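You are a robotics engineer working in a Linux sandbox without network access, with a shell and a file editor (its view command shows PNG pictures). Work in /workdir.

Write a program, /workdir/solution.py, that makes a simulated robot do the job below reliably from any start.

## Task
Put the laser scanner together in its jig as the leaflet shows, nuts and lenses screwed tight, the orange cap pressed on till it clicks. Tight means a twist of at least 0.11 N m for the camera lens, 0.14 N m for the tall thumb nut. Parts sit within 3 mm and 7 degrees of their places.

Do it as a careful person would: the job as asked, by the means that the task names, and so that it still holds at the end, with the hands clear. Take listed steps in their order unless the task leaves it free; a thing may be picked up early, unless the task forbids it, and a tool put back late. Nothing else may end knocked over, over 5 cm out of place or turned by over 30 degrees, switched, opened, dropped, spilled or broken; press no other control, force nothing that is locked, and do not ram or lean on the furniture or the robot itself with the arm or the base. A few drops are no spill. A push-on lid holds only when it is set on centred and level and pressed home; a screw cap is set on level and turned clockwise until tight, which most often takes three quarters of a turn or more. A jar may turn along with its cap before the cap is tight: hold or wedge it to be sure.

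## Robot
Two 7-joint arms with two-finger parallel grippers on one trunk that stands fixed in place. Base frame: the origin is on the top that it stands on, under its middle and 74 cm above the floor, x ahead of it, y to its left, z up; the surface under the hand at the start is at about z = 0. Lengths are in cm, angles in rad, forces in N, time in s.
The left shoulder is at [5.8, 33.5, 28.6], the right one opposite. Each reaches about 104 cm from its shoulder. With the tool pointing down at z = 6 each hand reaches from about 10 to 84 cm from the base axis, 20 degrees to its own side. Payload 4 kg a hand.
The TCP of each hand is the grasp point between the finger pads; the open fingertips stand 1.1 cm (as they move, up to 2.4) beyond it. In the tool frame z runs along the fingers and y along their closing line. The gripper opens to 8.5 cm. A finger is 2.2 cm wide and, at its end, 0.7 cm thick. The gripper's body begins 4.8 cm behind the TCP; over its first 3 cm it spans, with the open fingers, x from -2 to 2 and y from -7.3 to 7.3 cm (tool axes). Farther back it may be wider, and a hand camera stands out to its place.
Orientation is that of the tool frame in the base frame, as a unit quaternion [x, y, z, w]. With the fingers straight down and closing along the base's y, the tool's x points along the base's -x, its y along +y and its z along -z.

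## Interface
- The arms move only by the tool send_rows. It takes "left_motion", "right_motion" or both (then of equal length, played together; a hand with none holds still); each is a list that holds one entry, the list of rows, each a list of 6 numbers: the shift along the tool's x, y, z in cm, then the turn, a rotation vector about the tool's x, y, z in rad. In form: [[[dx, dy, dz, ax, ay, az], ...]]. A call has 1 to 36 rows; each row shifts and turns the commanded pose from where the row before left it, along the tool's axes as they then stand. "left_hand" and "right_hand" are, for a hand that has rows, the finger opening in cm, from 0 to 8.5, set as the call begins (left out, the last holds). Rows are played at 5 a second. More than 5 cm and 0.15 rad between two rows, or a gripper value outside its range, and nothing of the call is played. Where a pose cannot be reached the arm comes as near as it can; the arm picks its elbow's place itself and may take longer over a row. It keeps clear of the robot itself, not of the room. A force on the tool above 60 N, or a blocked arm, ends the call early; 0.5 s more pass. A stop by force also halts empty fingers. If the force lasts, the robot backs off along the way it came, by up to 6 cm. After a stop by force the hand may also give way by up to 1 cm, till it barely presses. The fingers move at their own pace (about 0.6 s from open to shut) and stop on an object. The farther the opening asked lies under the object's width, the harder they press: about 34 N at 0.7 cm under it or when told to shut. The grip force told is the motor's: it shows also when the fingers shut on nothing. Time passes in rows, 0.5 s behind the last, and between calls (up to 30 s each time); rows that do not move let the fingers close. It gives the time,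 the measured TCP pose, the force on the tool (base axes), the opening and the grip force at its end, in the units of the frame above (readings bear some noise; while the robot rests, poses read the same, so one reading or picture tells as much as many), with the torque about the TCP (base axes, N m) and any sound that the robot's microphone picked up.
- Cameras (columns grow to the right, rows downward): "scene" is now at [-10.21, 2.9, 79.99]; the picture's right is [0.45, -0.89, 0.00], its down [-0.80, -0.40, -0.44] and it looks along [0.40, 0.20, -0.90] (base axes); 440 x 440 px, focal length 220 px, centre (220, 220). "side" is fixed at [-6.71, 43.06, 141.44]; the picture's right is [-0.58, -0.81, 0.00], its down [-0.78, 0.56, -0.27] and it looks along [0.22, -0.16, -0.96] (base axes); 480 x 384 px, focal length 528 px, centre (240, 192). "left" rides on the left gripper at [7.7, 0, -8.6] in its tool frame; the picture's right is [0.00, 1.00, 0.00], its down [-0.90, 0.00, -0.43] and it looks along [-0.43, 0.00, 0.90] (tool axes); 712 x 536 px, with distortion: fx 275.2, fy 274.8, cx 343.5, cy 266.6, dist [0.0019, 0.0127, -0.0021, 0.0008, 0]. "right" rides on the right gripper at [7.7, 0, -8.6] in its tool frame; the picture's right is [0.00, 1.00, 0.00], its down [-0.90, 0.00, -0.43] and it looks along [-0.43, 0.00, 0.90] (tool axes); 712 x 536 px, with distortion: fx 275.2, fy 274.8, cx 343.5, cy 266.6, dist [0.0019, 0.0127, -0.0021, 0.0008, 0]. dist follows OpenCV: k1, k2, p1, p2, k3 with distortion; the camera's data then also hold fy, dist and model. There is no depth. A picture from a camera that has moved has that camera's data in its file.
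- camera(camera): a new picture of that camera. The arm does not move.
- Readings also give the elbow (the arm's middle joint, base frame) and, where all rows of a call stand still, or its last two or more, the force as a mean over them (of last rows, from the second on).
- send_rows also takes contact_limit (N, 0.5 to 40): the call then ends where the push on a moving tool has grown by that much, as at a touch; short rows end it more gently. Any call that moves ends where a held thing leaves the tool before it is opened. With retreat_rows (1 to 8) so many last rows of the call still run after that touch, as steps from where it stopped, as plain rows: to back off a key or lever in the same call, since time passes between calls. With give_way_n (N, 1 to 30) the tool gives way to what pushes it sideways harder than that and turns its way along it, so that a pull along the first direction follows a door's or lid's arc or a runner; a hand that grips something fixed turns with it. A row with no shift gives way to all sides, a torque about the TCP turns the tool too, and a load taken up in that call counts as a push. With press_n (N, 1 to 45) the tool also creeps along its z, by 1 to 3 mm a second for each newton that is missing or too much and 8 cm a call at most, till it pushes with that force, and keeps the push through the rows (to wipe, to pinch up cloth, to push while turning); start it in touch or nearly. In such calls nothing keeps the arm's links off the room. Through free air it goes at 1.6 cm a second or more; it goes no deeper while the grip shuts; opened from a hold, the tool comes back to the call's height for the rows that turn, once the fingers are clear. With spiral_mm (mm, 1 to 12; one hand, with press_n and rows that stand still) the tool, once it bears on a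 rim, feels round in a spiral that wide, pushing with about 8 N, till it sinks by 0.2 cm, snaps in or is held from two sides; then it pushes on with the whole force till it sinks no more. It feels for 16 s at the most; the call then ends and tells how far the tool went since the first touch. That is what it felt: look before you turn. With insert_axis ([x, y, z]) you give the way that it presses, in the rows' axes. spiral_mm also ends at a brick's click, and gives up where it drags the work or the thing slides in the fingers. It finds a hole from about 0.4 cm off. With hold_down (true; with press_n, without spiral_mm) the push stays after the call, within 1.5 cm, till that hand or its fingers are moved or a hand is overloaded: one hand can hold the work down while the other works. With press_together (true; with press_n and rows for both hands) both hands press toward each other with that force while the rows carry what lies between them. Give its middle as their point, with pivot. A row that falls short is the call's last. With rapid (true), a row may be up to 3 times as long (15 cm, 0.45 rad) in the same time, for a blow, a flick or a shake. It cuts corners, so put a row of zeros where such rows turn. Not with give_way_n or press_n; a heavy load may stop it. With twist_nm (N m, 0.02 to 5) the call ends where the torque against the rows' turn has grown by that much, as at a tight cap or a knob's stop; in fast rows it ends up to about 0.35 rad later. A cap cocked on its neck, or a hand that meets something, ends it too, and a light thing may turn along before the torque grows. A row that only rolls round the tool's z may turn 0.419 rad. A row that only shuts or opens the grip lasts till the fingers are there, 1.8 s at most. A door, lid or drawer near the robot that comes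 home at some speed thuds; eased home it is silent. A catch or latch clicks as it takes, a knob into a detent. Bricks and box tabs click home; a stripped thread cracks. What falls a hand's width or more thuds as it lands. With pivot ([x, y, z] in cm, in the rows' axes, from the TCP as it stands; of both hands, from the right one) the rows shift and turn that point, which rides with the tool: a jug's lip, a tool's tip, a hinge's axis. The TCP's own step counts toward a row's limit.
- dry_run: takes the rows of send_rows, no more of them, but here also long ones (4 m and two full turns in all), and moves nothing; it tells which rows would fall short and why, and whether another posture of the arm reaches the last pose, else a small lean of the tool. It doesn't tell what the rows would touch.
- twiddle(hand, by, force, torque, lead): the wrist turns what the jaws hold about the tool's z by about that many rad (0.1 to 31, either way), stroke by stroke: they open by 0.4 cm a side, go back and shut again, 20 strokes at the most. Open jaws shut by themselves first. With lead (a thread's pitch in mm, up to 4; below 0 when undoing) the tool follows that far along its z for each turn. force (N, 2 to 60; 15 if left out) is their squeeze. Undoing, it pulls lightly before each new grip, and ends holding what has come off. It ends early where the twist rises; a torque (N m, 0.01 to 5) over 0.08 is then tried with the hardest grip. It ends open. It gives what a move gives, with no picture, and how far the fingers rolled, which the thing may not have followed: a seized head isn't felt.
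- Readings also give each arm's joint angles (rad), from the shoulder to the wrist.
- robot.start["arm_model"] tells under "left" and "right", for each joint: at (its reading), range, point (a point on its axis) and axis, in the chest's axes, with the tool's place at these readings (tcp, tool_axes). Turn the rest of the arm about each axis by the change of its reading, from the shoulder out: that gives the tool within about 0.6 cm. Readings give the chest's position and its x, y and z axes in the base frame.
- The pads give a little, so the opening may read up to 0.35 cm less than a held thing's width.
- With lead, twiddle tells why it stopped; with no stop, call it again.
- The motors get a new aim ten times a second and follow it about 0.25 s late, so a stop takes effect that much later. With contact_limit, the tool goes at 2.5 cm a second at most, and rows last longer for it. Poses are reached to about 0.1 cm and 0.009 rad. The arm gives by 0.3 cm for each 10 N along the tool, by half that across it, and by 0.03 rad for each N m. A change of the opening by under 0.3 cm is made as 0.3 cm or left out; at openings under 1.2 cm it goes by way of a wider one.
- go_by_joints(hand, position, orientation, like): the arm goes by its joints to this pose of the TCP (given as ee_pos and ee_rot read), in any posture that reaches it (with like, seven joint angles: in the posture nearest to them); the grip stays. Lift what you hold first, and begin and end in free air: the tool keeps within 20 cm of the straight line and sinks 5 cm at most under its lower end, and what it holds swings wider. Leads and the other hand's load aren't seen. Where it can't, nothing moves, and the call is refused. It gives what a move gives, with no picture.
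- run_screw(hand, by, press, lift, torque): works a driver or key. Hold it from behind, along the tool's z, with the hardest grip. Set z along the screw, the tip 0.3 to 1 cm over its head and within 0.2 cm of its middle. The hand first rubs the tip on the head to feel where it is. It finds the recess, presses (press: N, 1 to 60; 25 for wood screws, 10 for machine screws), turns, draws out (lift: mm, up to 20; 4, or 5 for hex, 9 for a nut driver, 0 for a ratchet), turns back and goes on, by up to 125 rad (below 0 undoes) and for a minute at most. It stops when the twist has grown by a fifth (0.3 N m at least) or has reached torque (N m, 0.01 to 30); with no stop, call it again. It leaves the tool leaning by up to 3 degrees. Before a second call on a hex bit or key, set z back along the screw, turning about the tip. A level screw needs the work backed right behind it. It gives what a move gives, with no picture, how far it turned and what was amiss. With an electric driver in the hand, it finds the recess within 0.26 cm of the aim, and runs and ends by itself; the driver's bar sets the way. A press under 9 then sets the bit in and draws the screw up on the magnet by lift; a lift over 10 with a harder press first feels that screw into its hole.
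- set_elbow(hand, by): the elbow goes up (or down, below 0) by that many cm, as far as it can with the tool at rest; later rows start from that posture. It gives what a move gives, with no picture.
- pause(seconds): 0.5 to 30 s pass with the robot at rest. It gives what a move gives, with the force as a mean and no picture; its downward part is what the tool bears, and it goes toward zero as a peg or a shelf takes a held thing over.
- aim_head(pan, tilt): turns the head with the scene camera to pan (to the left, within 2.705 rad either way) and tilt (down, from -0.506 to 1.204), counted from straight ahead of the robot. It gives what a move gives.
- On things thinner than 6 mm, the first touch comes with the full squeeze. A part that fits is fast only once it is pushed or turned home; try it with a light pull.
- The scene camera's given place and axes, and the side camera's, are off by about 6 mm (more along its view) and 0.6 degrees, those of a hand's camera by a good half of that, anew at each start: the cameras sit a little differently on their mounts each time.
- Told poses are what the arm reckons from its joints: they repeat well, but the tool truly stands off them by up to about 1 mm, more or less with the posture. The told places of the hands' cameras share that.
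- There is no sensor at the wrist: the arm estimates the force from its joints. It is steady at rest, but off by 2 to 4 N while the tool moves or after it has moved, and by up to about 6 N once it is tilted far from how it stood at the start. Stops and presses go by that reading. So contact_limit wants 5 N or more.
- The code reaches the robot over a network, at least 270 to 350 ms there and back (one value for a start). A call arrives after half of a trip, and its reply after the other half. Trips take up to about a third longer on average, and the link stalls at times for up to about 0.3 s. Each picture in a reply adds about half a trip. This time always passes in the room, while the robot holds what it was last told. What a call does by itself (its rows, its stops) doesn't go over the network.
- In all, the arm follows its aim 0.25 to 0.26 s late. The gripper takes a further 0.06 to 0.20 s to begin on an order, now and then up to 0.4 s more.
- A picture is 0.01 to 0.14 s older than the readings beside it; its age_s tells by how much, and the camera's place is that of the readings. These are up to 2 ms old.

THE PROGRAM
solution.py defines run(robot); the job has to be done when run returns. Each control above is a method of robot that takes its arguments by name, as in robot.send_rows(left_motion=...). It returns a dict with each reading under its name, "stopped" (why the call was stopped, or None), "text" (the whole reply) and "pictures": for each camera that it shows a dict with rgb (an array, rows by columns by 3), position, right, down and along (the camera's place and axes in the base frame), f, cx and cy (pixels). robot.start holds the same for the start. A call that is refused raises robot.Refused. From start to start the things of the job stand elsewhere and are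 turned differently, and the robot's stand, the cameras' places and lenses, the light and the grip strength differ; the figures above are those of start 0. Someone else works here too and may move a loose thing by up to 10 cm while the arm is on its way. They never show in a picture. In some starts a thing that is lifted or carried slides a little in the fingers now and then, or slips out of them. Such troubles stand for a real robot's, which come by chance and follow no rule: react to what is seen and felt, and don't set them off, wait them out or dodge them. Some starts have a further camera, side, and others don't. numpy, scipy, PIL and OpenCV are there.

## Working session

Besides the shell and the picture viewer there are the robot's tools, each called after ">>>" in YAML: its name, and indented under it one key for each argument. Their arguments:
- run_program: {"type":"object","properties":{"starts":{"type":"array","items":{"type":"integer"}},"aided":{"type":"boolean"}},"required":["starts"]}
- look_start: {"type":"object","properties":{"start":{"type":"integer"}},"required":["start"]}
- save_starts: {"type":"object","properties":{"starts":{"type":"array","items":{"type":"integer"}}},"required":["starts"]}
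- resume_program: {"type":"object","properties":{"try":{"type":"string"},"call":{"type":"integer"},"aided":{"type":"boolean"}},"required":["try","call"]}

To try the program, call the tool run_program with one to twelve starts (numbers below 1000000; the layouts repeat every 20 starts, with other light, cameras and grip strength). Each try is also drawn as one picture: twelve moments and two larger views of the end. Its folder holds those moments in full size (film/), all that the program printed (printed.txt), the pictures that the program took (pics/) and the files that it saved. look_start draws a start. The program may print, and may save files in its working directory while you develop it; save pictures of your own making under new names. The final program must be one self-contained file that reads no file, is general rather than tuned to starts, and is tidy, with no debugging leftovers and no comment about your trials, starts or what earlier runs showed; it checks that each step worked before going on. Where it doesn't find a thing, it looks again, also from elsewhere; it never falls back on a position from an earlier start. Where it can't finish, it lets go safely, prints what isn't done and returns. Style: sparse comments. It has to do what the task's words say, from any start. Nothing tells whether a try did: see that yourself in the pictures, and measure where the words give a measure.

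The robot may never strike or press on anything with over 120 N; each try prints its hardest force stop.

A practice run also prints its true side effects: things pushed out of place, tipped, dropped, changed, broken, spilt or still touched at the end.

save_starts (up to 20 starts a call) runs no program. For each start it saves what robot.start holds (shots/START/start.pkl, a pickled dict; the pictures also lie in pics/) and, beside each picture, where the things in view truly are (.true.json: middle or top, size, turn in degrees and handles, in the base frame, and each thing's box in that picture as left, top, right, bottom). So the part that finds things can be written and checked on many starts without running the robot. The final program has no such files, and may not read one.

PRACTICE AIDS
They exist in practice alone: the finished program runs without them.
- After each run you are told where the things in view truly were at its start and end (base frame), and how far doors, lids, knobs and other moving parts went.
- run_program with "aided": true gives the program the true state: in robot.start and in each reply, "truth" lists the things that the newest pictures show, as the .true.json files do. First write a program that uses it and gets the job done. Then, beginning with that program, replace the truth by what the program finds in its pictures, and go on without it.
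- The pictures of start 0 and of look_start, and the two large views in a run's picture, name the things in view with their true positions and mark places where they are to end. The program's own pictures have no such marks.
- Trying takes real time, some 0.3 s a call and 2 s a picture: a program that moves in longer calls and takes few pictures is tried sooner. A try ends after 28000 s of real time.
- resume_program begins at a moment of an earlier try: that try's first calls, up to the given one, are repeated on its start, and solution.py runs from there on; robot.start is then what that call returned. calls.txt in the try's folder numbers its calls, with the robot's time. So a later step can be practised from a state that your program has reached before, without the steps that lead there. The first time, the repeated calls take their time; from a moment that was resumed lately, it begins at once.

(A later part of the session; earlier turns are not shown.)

```bash
cd /workdir && ls && wc -l src/*.py
```

```text
__pycache__
all_truth.txt
base.py
build.py
cache
data.py
dev_bot.py
dev_card.py
dev_e1.py
dev_e2.py
dev_e3.py
dev_hook.py
dev_survey.py
dims.py
ev.py
kin0.py
lg.sh
lib.py
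mock.py
o.txt
o1.txt
o2.txt
par.sh
pics
runs
sb.sh
shots
solution.py
src
src_v014
src_v015
st.py
start0
t1.py
t10.py
t11.py
t12.out
t12.py
t13.py
t14.py
t15.py
t16.py
t17.py
t18.py
t19.py
t2.py
t20.py
t21.py
t22.py
t23.py
t24.py
t25.py
t26.py
t27.py
t28.py
t3.py
t30.py
t31.py
t32.py
t33.py
t34.py
t35.py
t36.py
t37.py
t38.py
t39.py
t4.py
t40.py
t41.py
t42.py
t43.py
t44.py
t45.py
t46.py
t5.py
t6.py
t7.py
t8.py
t9.py
v
vis.py
  130 src/a_geometry.py
   75 src/b_arm.py
  140 src/c_shapes.py
  159 src/d_parts.py
  412 src/e_vision.py
  180 src/f_room.py
  311 src/g_plan.py
  465 src/h_job.py
 1872 total
```

```bash
cd /workdir && cat src/h_job.py
```

```text
# ---------------------------------------------------------------- the job

# In the leaflet's order. Places are in the shell's frame from its underside; entry is how far a part goes in.
Step = namedtuple("Step", "name x y foot entry host")
STEPS = [
    Step("shell", 0, 0, 0, 0.9, "jig"), Step("card", 0, CARD_Y, 0.35, 0.9, "shell"), Step("battery", 0, BATTERY_Y, 0.35, 0.9, "shell"),
    Step("laser", 0, 0, 0.4, 1.0, "shell"), *[Step("camera", CAMERA_X * a, 0, 0.4, 0.95, "shell") for a in BOTH],
    Step("cover", 0, 0, 1.4, 2.0, "shell"), *[Step("nut", STUD_X * a, 0, 3.6, 1.4, "shell") for a in BOTH],
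    *[Step("ring", CAMERA_X * a, 0, 3.6, 1.0, "camera") for a in BOTH], Step("cap", 0, 0, 3.7, 0.9, "laser"),
    *[Step("lens", CAMERA_X * a, 0, 3.9, 0.7, "camera") for a in BOTH]]
UNDERSIDE = 1.5
SEARCH_ORDER = [("shell", "cover"), ("card", "battery"), ("laser", "ring", "cap"), ("lens", "camera", "nut")]
CLOSE_EYES = [(2, -9, 18), (2, 9, 18), (12, 0, 17)]
SNUG = np.array([0.12, 0.12, 0.04, 0.015, 0.015, 0.02])
GRIPPED = np.array([0.08, 0.04, 0.06, 0.005, 0.025, 0.005])
FINE = (0.2, 0.08)


def within(place, radius):
    return lambda places: norm((places - place)[:, :2]) < radius


class Job(Planner):
    """Things of merit 0 are only supposed to be where they are: they have fallen, or been let go and not yet checked."""

    def __init__(self, robot):
        super().__init__([Arm(robot, side) for side in SIDES])
        self.robot, self.setbacks = robot, 0

    # ---- getting about

    def travel(self, arm, stance, opening=None):
        if not self.other(arm).is_parked:
            self.park(self.other(arm))
        arm.is_parked = False
        self.fly(arm, stance, opening)

    def fly(self, arm, stance, opening=None):
        if opening is not None and abs(arm.width - opening) > 0.25:
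            arm.set_jaws(opening)
        above, *swings = self.route(arm, stance)
        if gap(above.tool, arm.pose)[0] > 0.1:
            arm.move(above.tool)
        for tool, q in swings:
            arm.swing(q, tool)
        if gap(arm.pose, stance.tool)[0] > 0.1:
            arm.move(stance.tool)

    def park(self, arm):
        self.fly(arm, arm.parking)
        arm.is_parked = True

    def backed(self, arm, stance, motion):
        """The stance after a straight move from it."""
        tool = shift(*motion) @ stance.tool
        return Stance(tool, follow(arm.side, stance.q, line(stance.tool, tool))[-1])

    # ---- looking

    def view(self, picture, arm=None):
        view = View(picture) if arm is None else View(picture, arm.mount, arm.width)
        hide_rod(view, MAST * [[1], [0.8]], 6)
        for each in self.arms:
            each.hide(view, each is arm)
        return view

    def picture(self, arm, masked=True):
        view = self.view(self.robot.camera(camera=arm.side)["pictures"][arm.side], arm)
        arm.correct(view.carrier)
        return self.room.mask(view) if masked else view

    def look(self, aim, eyes, arm=None, yaw=None, masked=True):
        """Pictures of the aim from these places around it, by this arm if it can."""
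        options = []
        for each in sorted(self.arms, key=lambda each: (each is not arm, each.is_parked)):
            cost, stances = self.vantage(each, aim, eyes, yaw)
            options.append((cost + 1.5 * len(options), len(options), each, stances))
            if cost < 2.5:
                break
        cost, _, arm, stances = min(options)
        views = []
        for stance in stances if np.isfinite(cost) else ():
            self.travel(arm, stance, 8.5)
            views.append(self.picture(arm, masked))
        return views

    def look_closely(self, aim, arm):
        """After a setback, from another side."""
        return self.look(aim, CLOSE_EYES, arm, RNG.uniform(-PI, PI) if self.setbacks else None)

    def sweep(self, masked=True, again=False):
        """Pictures from along the table, each half by its own arm."""
        room, views = self.room, []
        ys = np.linspace(room.right + 18, room.left - 16, 9) + again * RNG.uniform(-4, 4)
        for arm in sorted(self.arms, key=lambda arm: arm.is_parked):
            sign = SIDES[arm.side]
            for i, y in enumerate(sorted((y for y in ys if (y - 12) * sign > 0), key=lambda y: -y * sign)):
                x = (room.far - 8) / 2 + (RNG.uniform(-12, 12) if again else 7 * (-1) ** i)
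                yaw = RNG.uniform(PI / 2, 3 * PI / 2) if again else PI + sign * PI / 2
                try:
                    views += self.look(np.array([x, y, 0]), [(6, 0, 30)], arm, yaw, masked)
                except Setback:
                    continue
        return views

    def on_table(self, places):
        x, y, _ = places.T
        return (x > 2) & (x < self.room.far - 3) & (y > self.room.right + 3) & (y < self.room.left - 3)

    def missing(self):
        return [step.name for step in STEPS[sum(part.merit > 0 for part in self.placed):]]

    def recognise(self, views, groups, names, hints=()):
        for group in groups:
            wanted = [name for name in names if name in group]
            for _ in range(2):
                found = find(wanted, views, self.things(), self.on_table, hints) if wanted else []
                for thing in found:
                    (self.loose if thing.kind.leans else self.fixed).append(thing)
                    wanted.remove(thing.kind.name)
                if not found:
                    break

    def survey(self):
        """Find all loose things anew. Those that don't show are taken to be where they were."""
        hints, views = self.loose, self.sweep(again=True)
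        self.loose = []
        self.recognise(views, SEARCH_ORDER, self.missing(), hints)
        for hint in hints:
            lacking = self.missing().count(hint.kind.name) > sum(thing.kind is hint.kind for thing in self.loose)
            if lacking and not any(overlap(hint, thing) for thing in self.loose):
                self.loose.append(hint)

    def prepare(self):
        """Learn the room, calibrate the hand cameras on the jig, and find all things."""
        views = [self.view(self.robot.start["pictures"]["scene"])]
        for pan in (-0.35, 0.55):
            self.robot.aim_head(pan=pan, tilt=1.0)
            views.append(self.view(self.robot.camera(camera="scene")["pictures"]["scene"]))
        self.furnish(views)
        for arm in sorted(self.arms, key=lambda arm: norm(arm.parking.q - arm.q)):
            self.park(arm)
        survey = self.sweep(masked=False)
        self.furnish(views + survey)
        survey = list(map(self.room.mask, survey))
        for _ in range(3):
            self.recognise(survey, [("jig",)], ["jig"])
            if self.fixed:
                break
            survey = self.sweep(again=True)
        else:
            raise Setback("the jig is nowhere to be seen")
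        jig = self.fixed[0]
        for arm in sorted(self.arms, key=lambda arm: arm.is_parked):
            x, y, _ = shoulder(arm.side) - jig.place
            for turned in (-1.6, 0, 1.6):
                survey += self.look(jig.place, [(7, 0, 24)], arm, np.arctan2(y, x) + turned * SIDES[arm.side])
        close = [view for view in survey if norm(view.camera[:3, 3] - jig.place) < 42]
        calibrate(jig, close, [arm.mount for arm in self.arms])
        jig.T = min(jig.T @ turn("z", [0, PI]), key=lambda T: colour_at(apply(T, NOTCH), "yellow", close))
        boards = ("optics board", "casing board")
        self.recognise(survey, [SEARCH_ORDER[0], boards, *SEARCH_ORDER[1:]], [*boards, *self.missing()])

    def furnish(self, views):
        self.room = Room(views)
        for arm in self.arms:
            arm.parking = self.parking(arm)

    def inspect(self, views, place, radius, names):
        """Find anew the loose things around a place, and those named."""
        near = [thing for thing in self.loose if within(place, radius)(thing.place[None])[0]]
        self.loose = [thing for thing in self.loose if thing not in near]
        names = [thing.kind.name for thing in near] + [name for name in names if all(thing.kind.name != name for thing in near)]
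        found = find(names, views, self.things(), within(place, radius + 1), near, 0.25) if views else []
        self.loose += found
        return found

    def locate(self, name, seat):
        """A loose thing of this name, seen from close by. One that has gone astray comes first."""
        nearby = []
        for _ in range(6):
            guesses = nearby or [thing for thing in self.loose if thing.kind.name == name]
            if not guesses:
                self.survey()
                continue
            guess = max(guesses, key=lambda thing: thing.merit or np.inf)
            move = self.plan(guess, seat) if guess.merit else None
            views = self.look_closely(guess.place, move and move.arm)
            if guess.merit:
                rivals = [rival for rival in SEARCH_ORDER[-1] if name in SEARCH_ORDER[-1] and rival in self.missing()]
                found = [thing for thing in self.inspect(views, guess.place, 4.0, rivals) if thing.kind.name == name]
                if found:
                    return self.righted(min(found, key=lambda thing: norm(thing.place - guess.place)))
            else:
                self.loose.remove(guess)
            nearby = find([name], views, self.things(), within(guess.place, 18)) if views else []
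            self.loose += nearby
        raise Setback(f"no {name} is to be found")

    def righted(self, thing):
        """Where its top and bottom look alike, a thing is taken to stand upright, or to have toppled off its board."""
        top = 50 * UP + sum(thing.place - board.place for board in self.fixed if board.kind.name == "casing board")
        thing.T = max(thing.T @ thing.kind.alikes, key=lambda T: round(T[:3, 2] @ top, 3))
        return thing

    def align(self, views, others=()):
        """Fit the jig and what is in it to the views. Returns by how much it seems too high."""
        body = [self.fixed[0], *self.placed]
        motion, (borne, length) = refine([thing for thing in body if thing.merit], views, others,
                                         np.array([0.2, 0.2, 0.1, 1e-4, 1e-4, 0.01]), (0.3, 0.12, 0.07))
        if borne < 0.2 * length:
            raise Setback("the jig can't be made out")
        for thing in body:
            thing.T = raised(motion, -motion[2, 3]) @ thing.T
        return motion[2, 3]

    def seat(self, step):
        """Where a part belongs, going by what it goes on or in."""
        frame = (self.placed or self.fixed)[0].T
        seat = flat(*frame[:2, 3], UNDERSIDE, yaw_of(frame)) @ shift(step.x, step.y, step.foot + SHAPES[step.name].height / 2)
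        for host in self.placed[1:]:
            if host.kind.name == step.host and norm((host.T - seat)[:2, 3]) < 1:
                seat[:2, 3] = (seat + host.T)[:2, 3] / 2
        return seat

    # ---- handling

    def pick(self, thing, move):
        arm, grip, kind = move.arm, move.grip, thing.kind
        self.travel(arm, self.backed(arm, move.pick, -STANDOFF * move.pick.tool[:3, 2]), min(grip.width + move.play, 8.5))
        motion, (borne, length) = refine([thing], [self.picture(arm)], self.things(thing), SNUG, FINE)
        if borne < max(0.37 - 0.04 * self.setbacks, 0.2) * length:
            raise Setback(f"the {kind.name} is no longer there")
        goal = motion @ move.pick.tool
        arm.move(goal @ shift(z=-4))
        for _ in range(2):
            if arm.move(goal, 0.5, touch=8) or gap(arm.pose, goal)[0] < 0.3:
                break
        else:
            arm.move(goal @ shift(z=-STANDOFF))
            raise Setback(f"something is in the way of the {kind.name}")
        if np.ptp(apply(thing.T, kind.hull)[:, 2]) < 0.5:
            arm.press(6)
        arm.set_jaws(0)
        if not -0.45 < arm.width - grip.width < 0.3:
            self.let_go(arm, grip.width + move.play)
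            raise Setback(f"the fingers missed the {kind.name}")
        self.loose.remove(thing)
        arm.held, arm.grip = Thing(kind, inv(arm.pose) @ goal @ inv(move.hold)), grip
        arm.move(raised(arm.pose, 1.8), 0.6)

    def let_go(self, arm, opening):
        arm.held = None
        arm.set_jaws(opening)
        arm.move(arm.pose @ shift(z=-STANDOFF), 1.5)

    def lower(self, arm, target, entry):
        """Come down on the target till it is felt there, or twice at one height."""
        arm.move(raised(target, entry + 0.3), 1.0, touch=10)
        height = np.inf
        for _ in range(4):
            arrived = arm.move(raised(target, -0.5), 0.16, touch=5)
            before, height = height, (arm.pose - target)[2, 3]
            if arrived or height < 0.25 or before - height < 0.15:
                break

    def set_down(self, arm, stance):
        self.travel(arm, self.backed(arm, stance, [0, 0, 4]))
        self.lower(arm, stance.tool, 1.2)
        self.loose.append(Thing(arm.held.kind, FLAT.rested(arm.held.kind, (stance.tool @ arm.held.T)[None])[0]))
        self.let_go(arm, arm.grip.width + 1.4)

    def put_aside(self, arm):
        """Set what is held down in the open, as near upright as it goes."""
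        relief = Relief(self.things())
        for face in sorted((face for face, _, _ in arm.grip.rests), key=tilt_of):
            _, stance = self.spot(arm, arm.grip, inv(arm.held.T), face, arm.pose[:3, 3], relief, [arm])
            if stance:
                return self.set_down(arm, stance)
        raise Setback(f"there is no place for the {arm.held.kind.name}")

    def sight_held(self, arm, view, doubt):
        """Find how the part sits between the pads. Tells whether, beyond that doubt, it has slid."""
        tool, taken, tips = arm.pose, arm.held.T, shift(z=fingertip(arm.grip.width) - 0.5)
        judge = Judge(arm.held.kind, [view], [], loose=False)
        firm = judge.fit(tool @ taken, GRIPPED, FINE, tool[:3, :3])
        sunk, pitch = grid([0, 0.35, 0.7, 1.1], [-0.25, -0.12, 0, 0.12, 0.25])
        slid = max((judge.fit(T, GRIPPED * [1, 1, 2, 1, 2, 1], FINE, tool[:3, :3])
                    for T in raised(tool, -sunk) @ tips @ turn("y", pitch) @ inv(tips) @ taken), key=lambda thing: thing.merit)
        distance, angle = gap(slid.T, firm.T)
        has_slid = slid.merit > (1 + doubt) * firm.merit + 0.03 and (distance > 0.25 or angle > 0.07)
        arm.held.T = inv(tool) @ (slid if has_slid else firm).T
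        return has_slid

    def hover(self, arm, step):
        """Bring the held part over its seat. Returns the turn in which it is to go in."""
        grip, hold = arm.grip, arm.held.T
        turns = grip.turns[grip.turns[:, 2, 2] > 0]
        (cost, stances), = self.reaches([arm], grip, inv(hold)[None], self.seat(step) @ turns, grip.width + RELEASE,
                                        Relief(self.things()))
        askew = tilt_of(DOWN @ hold) > 0.08 or norm(hold[:2, 3]) > 0.25
        if not np.isfinite(cost).any() or step.name in THREADS and askew:
            raise Setback(f"the {step.name} can't be put in as it is held")
        number = cost.argmin()
        self.travel(arm, self.backed(arm, Stance(stances.tool[0, number], stances.q[0, number]), [0, 0, step.entry + 3]))
        return turns[number]

    def insert(self, arm, step):
        """Put the held part in its seat, or on the start of its thread.

        If it stays too high but is twice caught from both sides, it has slid unseen and is in all the same.
        """
        stop = THREADS[step.name].length if step.name in THREADS else 0
        turned, arm.heard, caught = self.hover(arm, step), "", 0
        for tries in range(5):
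            arm.move(raised(self.seat(step) @ turned @ inv(arm.held.T), step.entry + 1.3), 1.0)
            view = self.picture(arm)
            if self.sight_held(arm, view, 0.1 if tries else 0.35):
                turned = self.hover(arm, step)
                continue
            arm.correct(raised(arm.pose, -self.align([view], [Thing(arm.held.kind, arm.pose @ arm.held.T)])))
            start = raised(self.seat(step) @ turned @ inv(arm.held.T), stop)
            self.lower(arm, start, step.entry - stop)
            for options in {}, {"spiral_mm": 4}:
                arm.press(13 if step.name == "cap" else 8, **options)
                caught += "two sides" in arm.stopped
                if (arm.pose - start)[2, 3] < min(0.35, (step.entry - stop) / 2 + 0.03) or "snap" in arm.heard or caught > 1:
                    return
            arm.move(raised(arm.pose, 1.5), 0.5)
        raise Setback(f"the {step.name} won't go in")

    def screw(self, arm, step):
        """Turn the part down its thread till it has twice stopped at the torque; if that goes amiss, off again."""
        thread, part, axis = THREADS[step.name], arm.held, arm.pose @ arm.held.T
        lowest = self.seat(step)[2, 3] - part.kind.shape.height / 2 + thread.tips + 0.1 + fingertip(arm.grip.width)
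        arm.held, whole, turned, stops = None, 2 * PI * thread.length / thread.pitch, 0.0, 0
        while turned < 1.5 * whole + 8:
            rolled = arm.twiddle(13 if turned else 3, thread.torque, thread.pitch)
            stopped = "torque asked" in arm.stopped or "too hard" in arm.stopped
            turned, stops = turned + max(rolled, 0.5), stops + stopped
            if "hold nothing" in arm.stopped:
                self.loose.append(Thing(part.kind, self.seat(step), 0))
                self.let_go(arm, arm.grip.width + RELEASE)
                raise Setback(f"the {step.name} has come off")
            if stopped and stops > 1 and (rolled < 0.8 or turned > 0.8 * whole):
                if turned > 0.5 * whole:
                    return
                break
            height = lowest + thread.length * max(1 - turned / whole, 0)
            arm.move(flat(*axis[:2, 3], height, yaw_of(arm.pose) + PI) @ DOWN, 0.5, touch=10)
        for _ in range(6):
            arm.twiddle(-13, 1.0, thread.pitch)
            if abs(arm.width - arm.grip.width) < 0.35:
                arm.held = part
                arm.move(raised(arm.pose, 2.5), 0.5)
                raise Setback(f"the {step.name} doesn't draw tight")
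        self.let_go(arm, arm.grip.width + RELEASE)
        raise Defeat(f"the {step.name} is jammed on its thread")

    def click(self, arm, cap):
        """Push on the cap's top with shut fingers. Tells whether it has clicked."""
        for force in (18, 28):
            if "snap" not in arm.heard:
                arm.set_jaws(0)
                self.lower(arm, pose(arm.pose[:3, :3], cap.place + (cap.kind.shape.height / 2 + fingertip(0)) * UP), 1.0)
                arm.press(force)
                arm.move(raised(arm.pose, 5))
        return "snap" in arm.heard

    def review(self, arm, part):
        """Tell whether the part is seen in its place, and note where the parts that take others have settled."""
        views, known = self.look_closely(part.place, arm), self.things(part)
        self.align(views, [part])
        judge, sigma = Judge(part.kind, views, known, loose=False), SNUG * [1, 1, 2, 2, 2, 1]
        fits = [judge.fit(raised(part.T, height), sigma, FINE) for height in (0, 0.7)]
        if fits[0].merit < 0.33:
            fits += [judge.fit(thing.T, sigma, FINE) for thing in find([part.kind.name], views, known, within(part.place, 3))]
        best = max(fits, key=lambda thing: thing.merit * (1.1 if thing is fits[0] else 1))
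        distance, angle = part.kind.gap(best.T, part.T)
        if best.merit < 0.2 or distance > 0.3 or angle > 0.12:
            return False
        for thing in self.placed:
            if thing is part or thing.kind.name in ("shell", "camera", "laser"):
                thing.T = refine([thing], views, self.things(thing), SNUG * [1, 1, 0.1, 0.01, 0.01, 0.5], FINE)[0] @ thing.T
        return True

    # ---- the steps

    def carry(self, step):
        """Take the step's part to its seat, or a stage nearer."""
        thing = self.locate(step.name, self.seat(step))
        move = self.plan(thing, self.seat(step))
        if move is None:
            thing, move = self.clearing(thing)
        arm = move.arm
        self.pick(thing, move)
        if move.outcome:
            return self.set_down(arm, move.outcome)
        self.insert(arm, step)
        if step.name in THREADS:
            self.screw(arm, step)
        self.placed.append(Thing(thing.kind, self.seat(step), float(step.name in THREADS)))
        self.let_go(arm, arm.grip.width + RELEASE)

    def advance(self):
        arm = min(self.arms, key=lambda arm: arm.is_parked)
        if arm.held:
            self.put_aside(arm)
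        elif self.placed and not self.placed[-1].merit:
            part = self.placed[-1]
            part.merit = float(self.click(arm, part) if part.kind.name == "cap" else self.review(arm, part))
            if not part.merit:
                self.loose.append(self.placed.pop())
                raise Setback(f"the {part.kind.name} is not in its place")
        else:
            self.carry(STEPS[len(self.placed)])

    def recover(self, setback):
        """Note what has fallen. After every third setback, search the whole table for the part."""
        self.setbacks += 1
        if self.setbacks % 3 == 0 and self.missing():
            self.loose = [thing for thing in self.loose if thing.kind.name != self.missing()[0] or not thing.merit]
        for arm in self.arms:
            if arm.held and isinstance(setback, Slip):
                self.loose.append(Thing(arm.held.kind, pose(p=arm.pose[:3, 3] * [1, 1, 0] + UP), 0))
                arm.held = None

    def assemble(self):
        for left in range(len(self.missing()), 0, -1):
            self.setbacks, trouble = 0, "it won't be brought into a hold that serves"
            for _ in range(24):
                try:
                    self.advance()
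                except Setback as setback:
                    self.recover(setback)
                    trouble = setback
                if len(self.missing()) < left:
                    break
            else:
                raise Defeat(trouble)

    def retire(self, arm):
        """Set down what is held, if need be right below, and clear the way."""
        if arm.held:
            with contextlib.suppress(Setback):
                self.put_aside(arm)
        with contextlib.suppress(Setback):
            if arm.held:
                arm.move(raised(arm.pose, -arm.pose[2, 3]), 0.5, touch=8)
                self.let_go(arm, arm.grip.width + RELEASE)
            if arm.parking and not arm.is_parked:
                self.park(arm)


def run(robot):
    job = Job(robot)
    try:
        job.prepare()
        job.assemble()
    except Defeat as defeat:
        print(f"Not done: {', '.join(job.missing())}; {defeat}.")
    for arm in job.arms:
        job.retire(arm)
```

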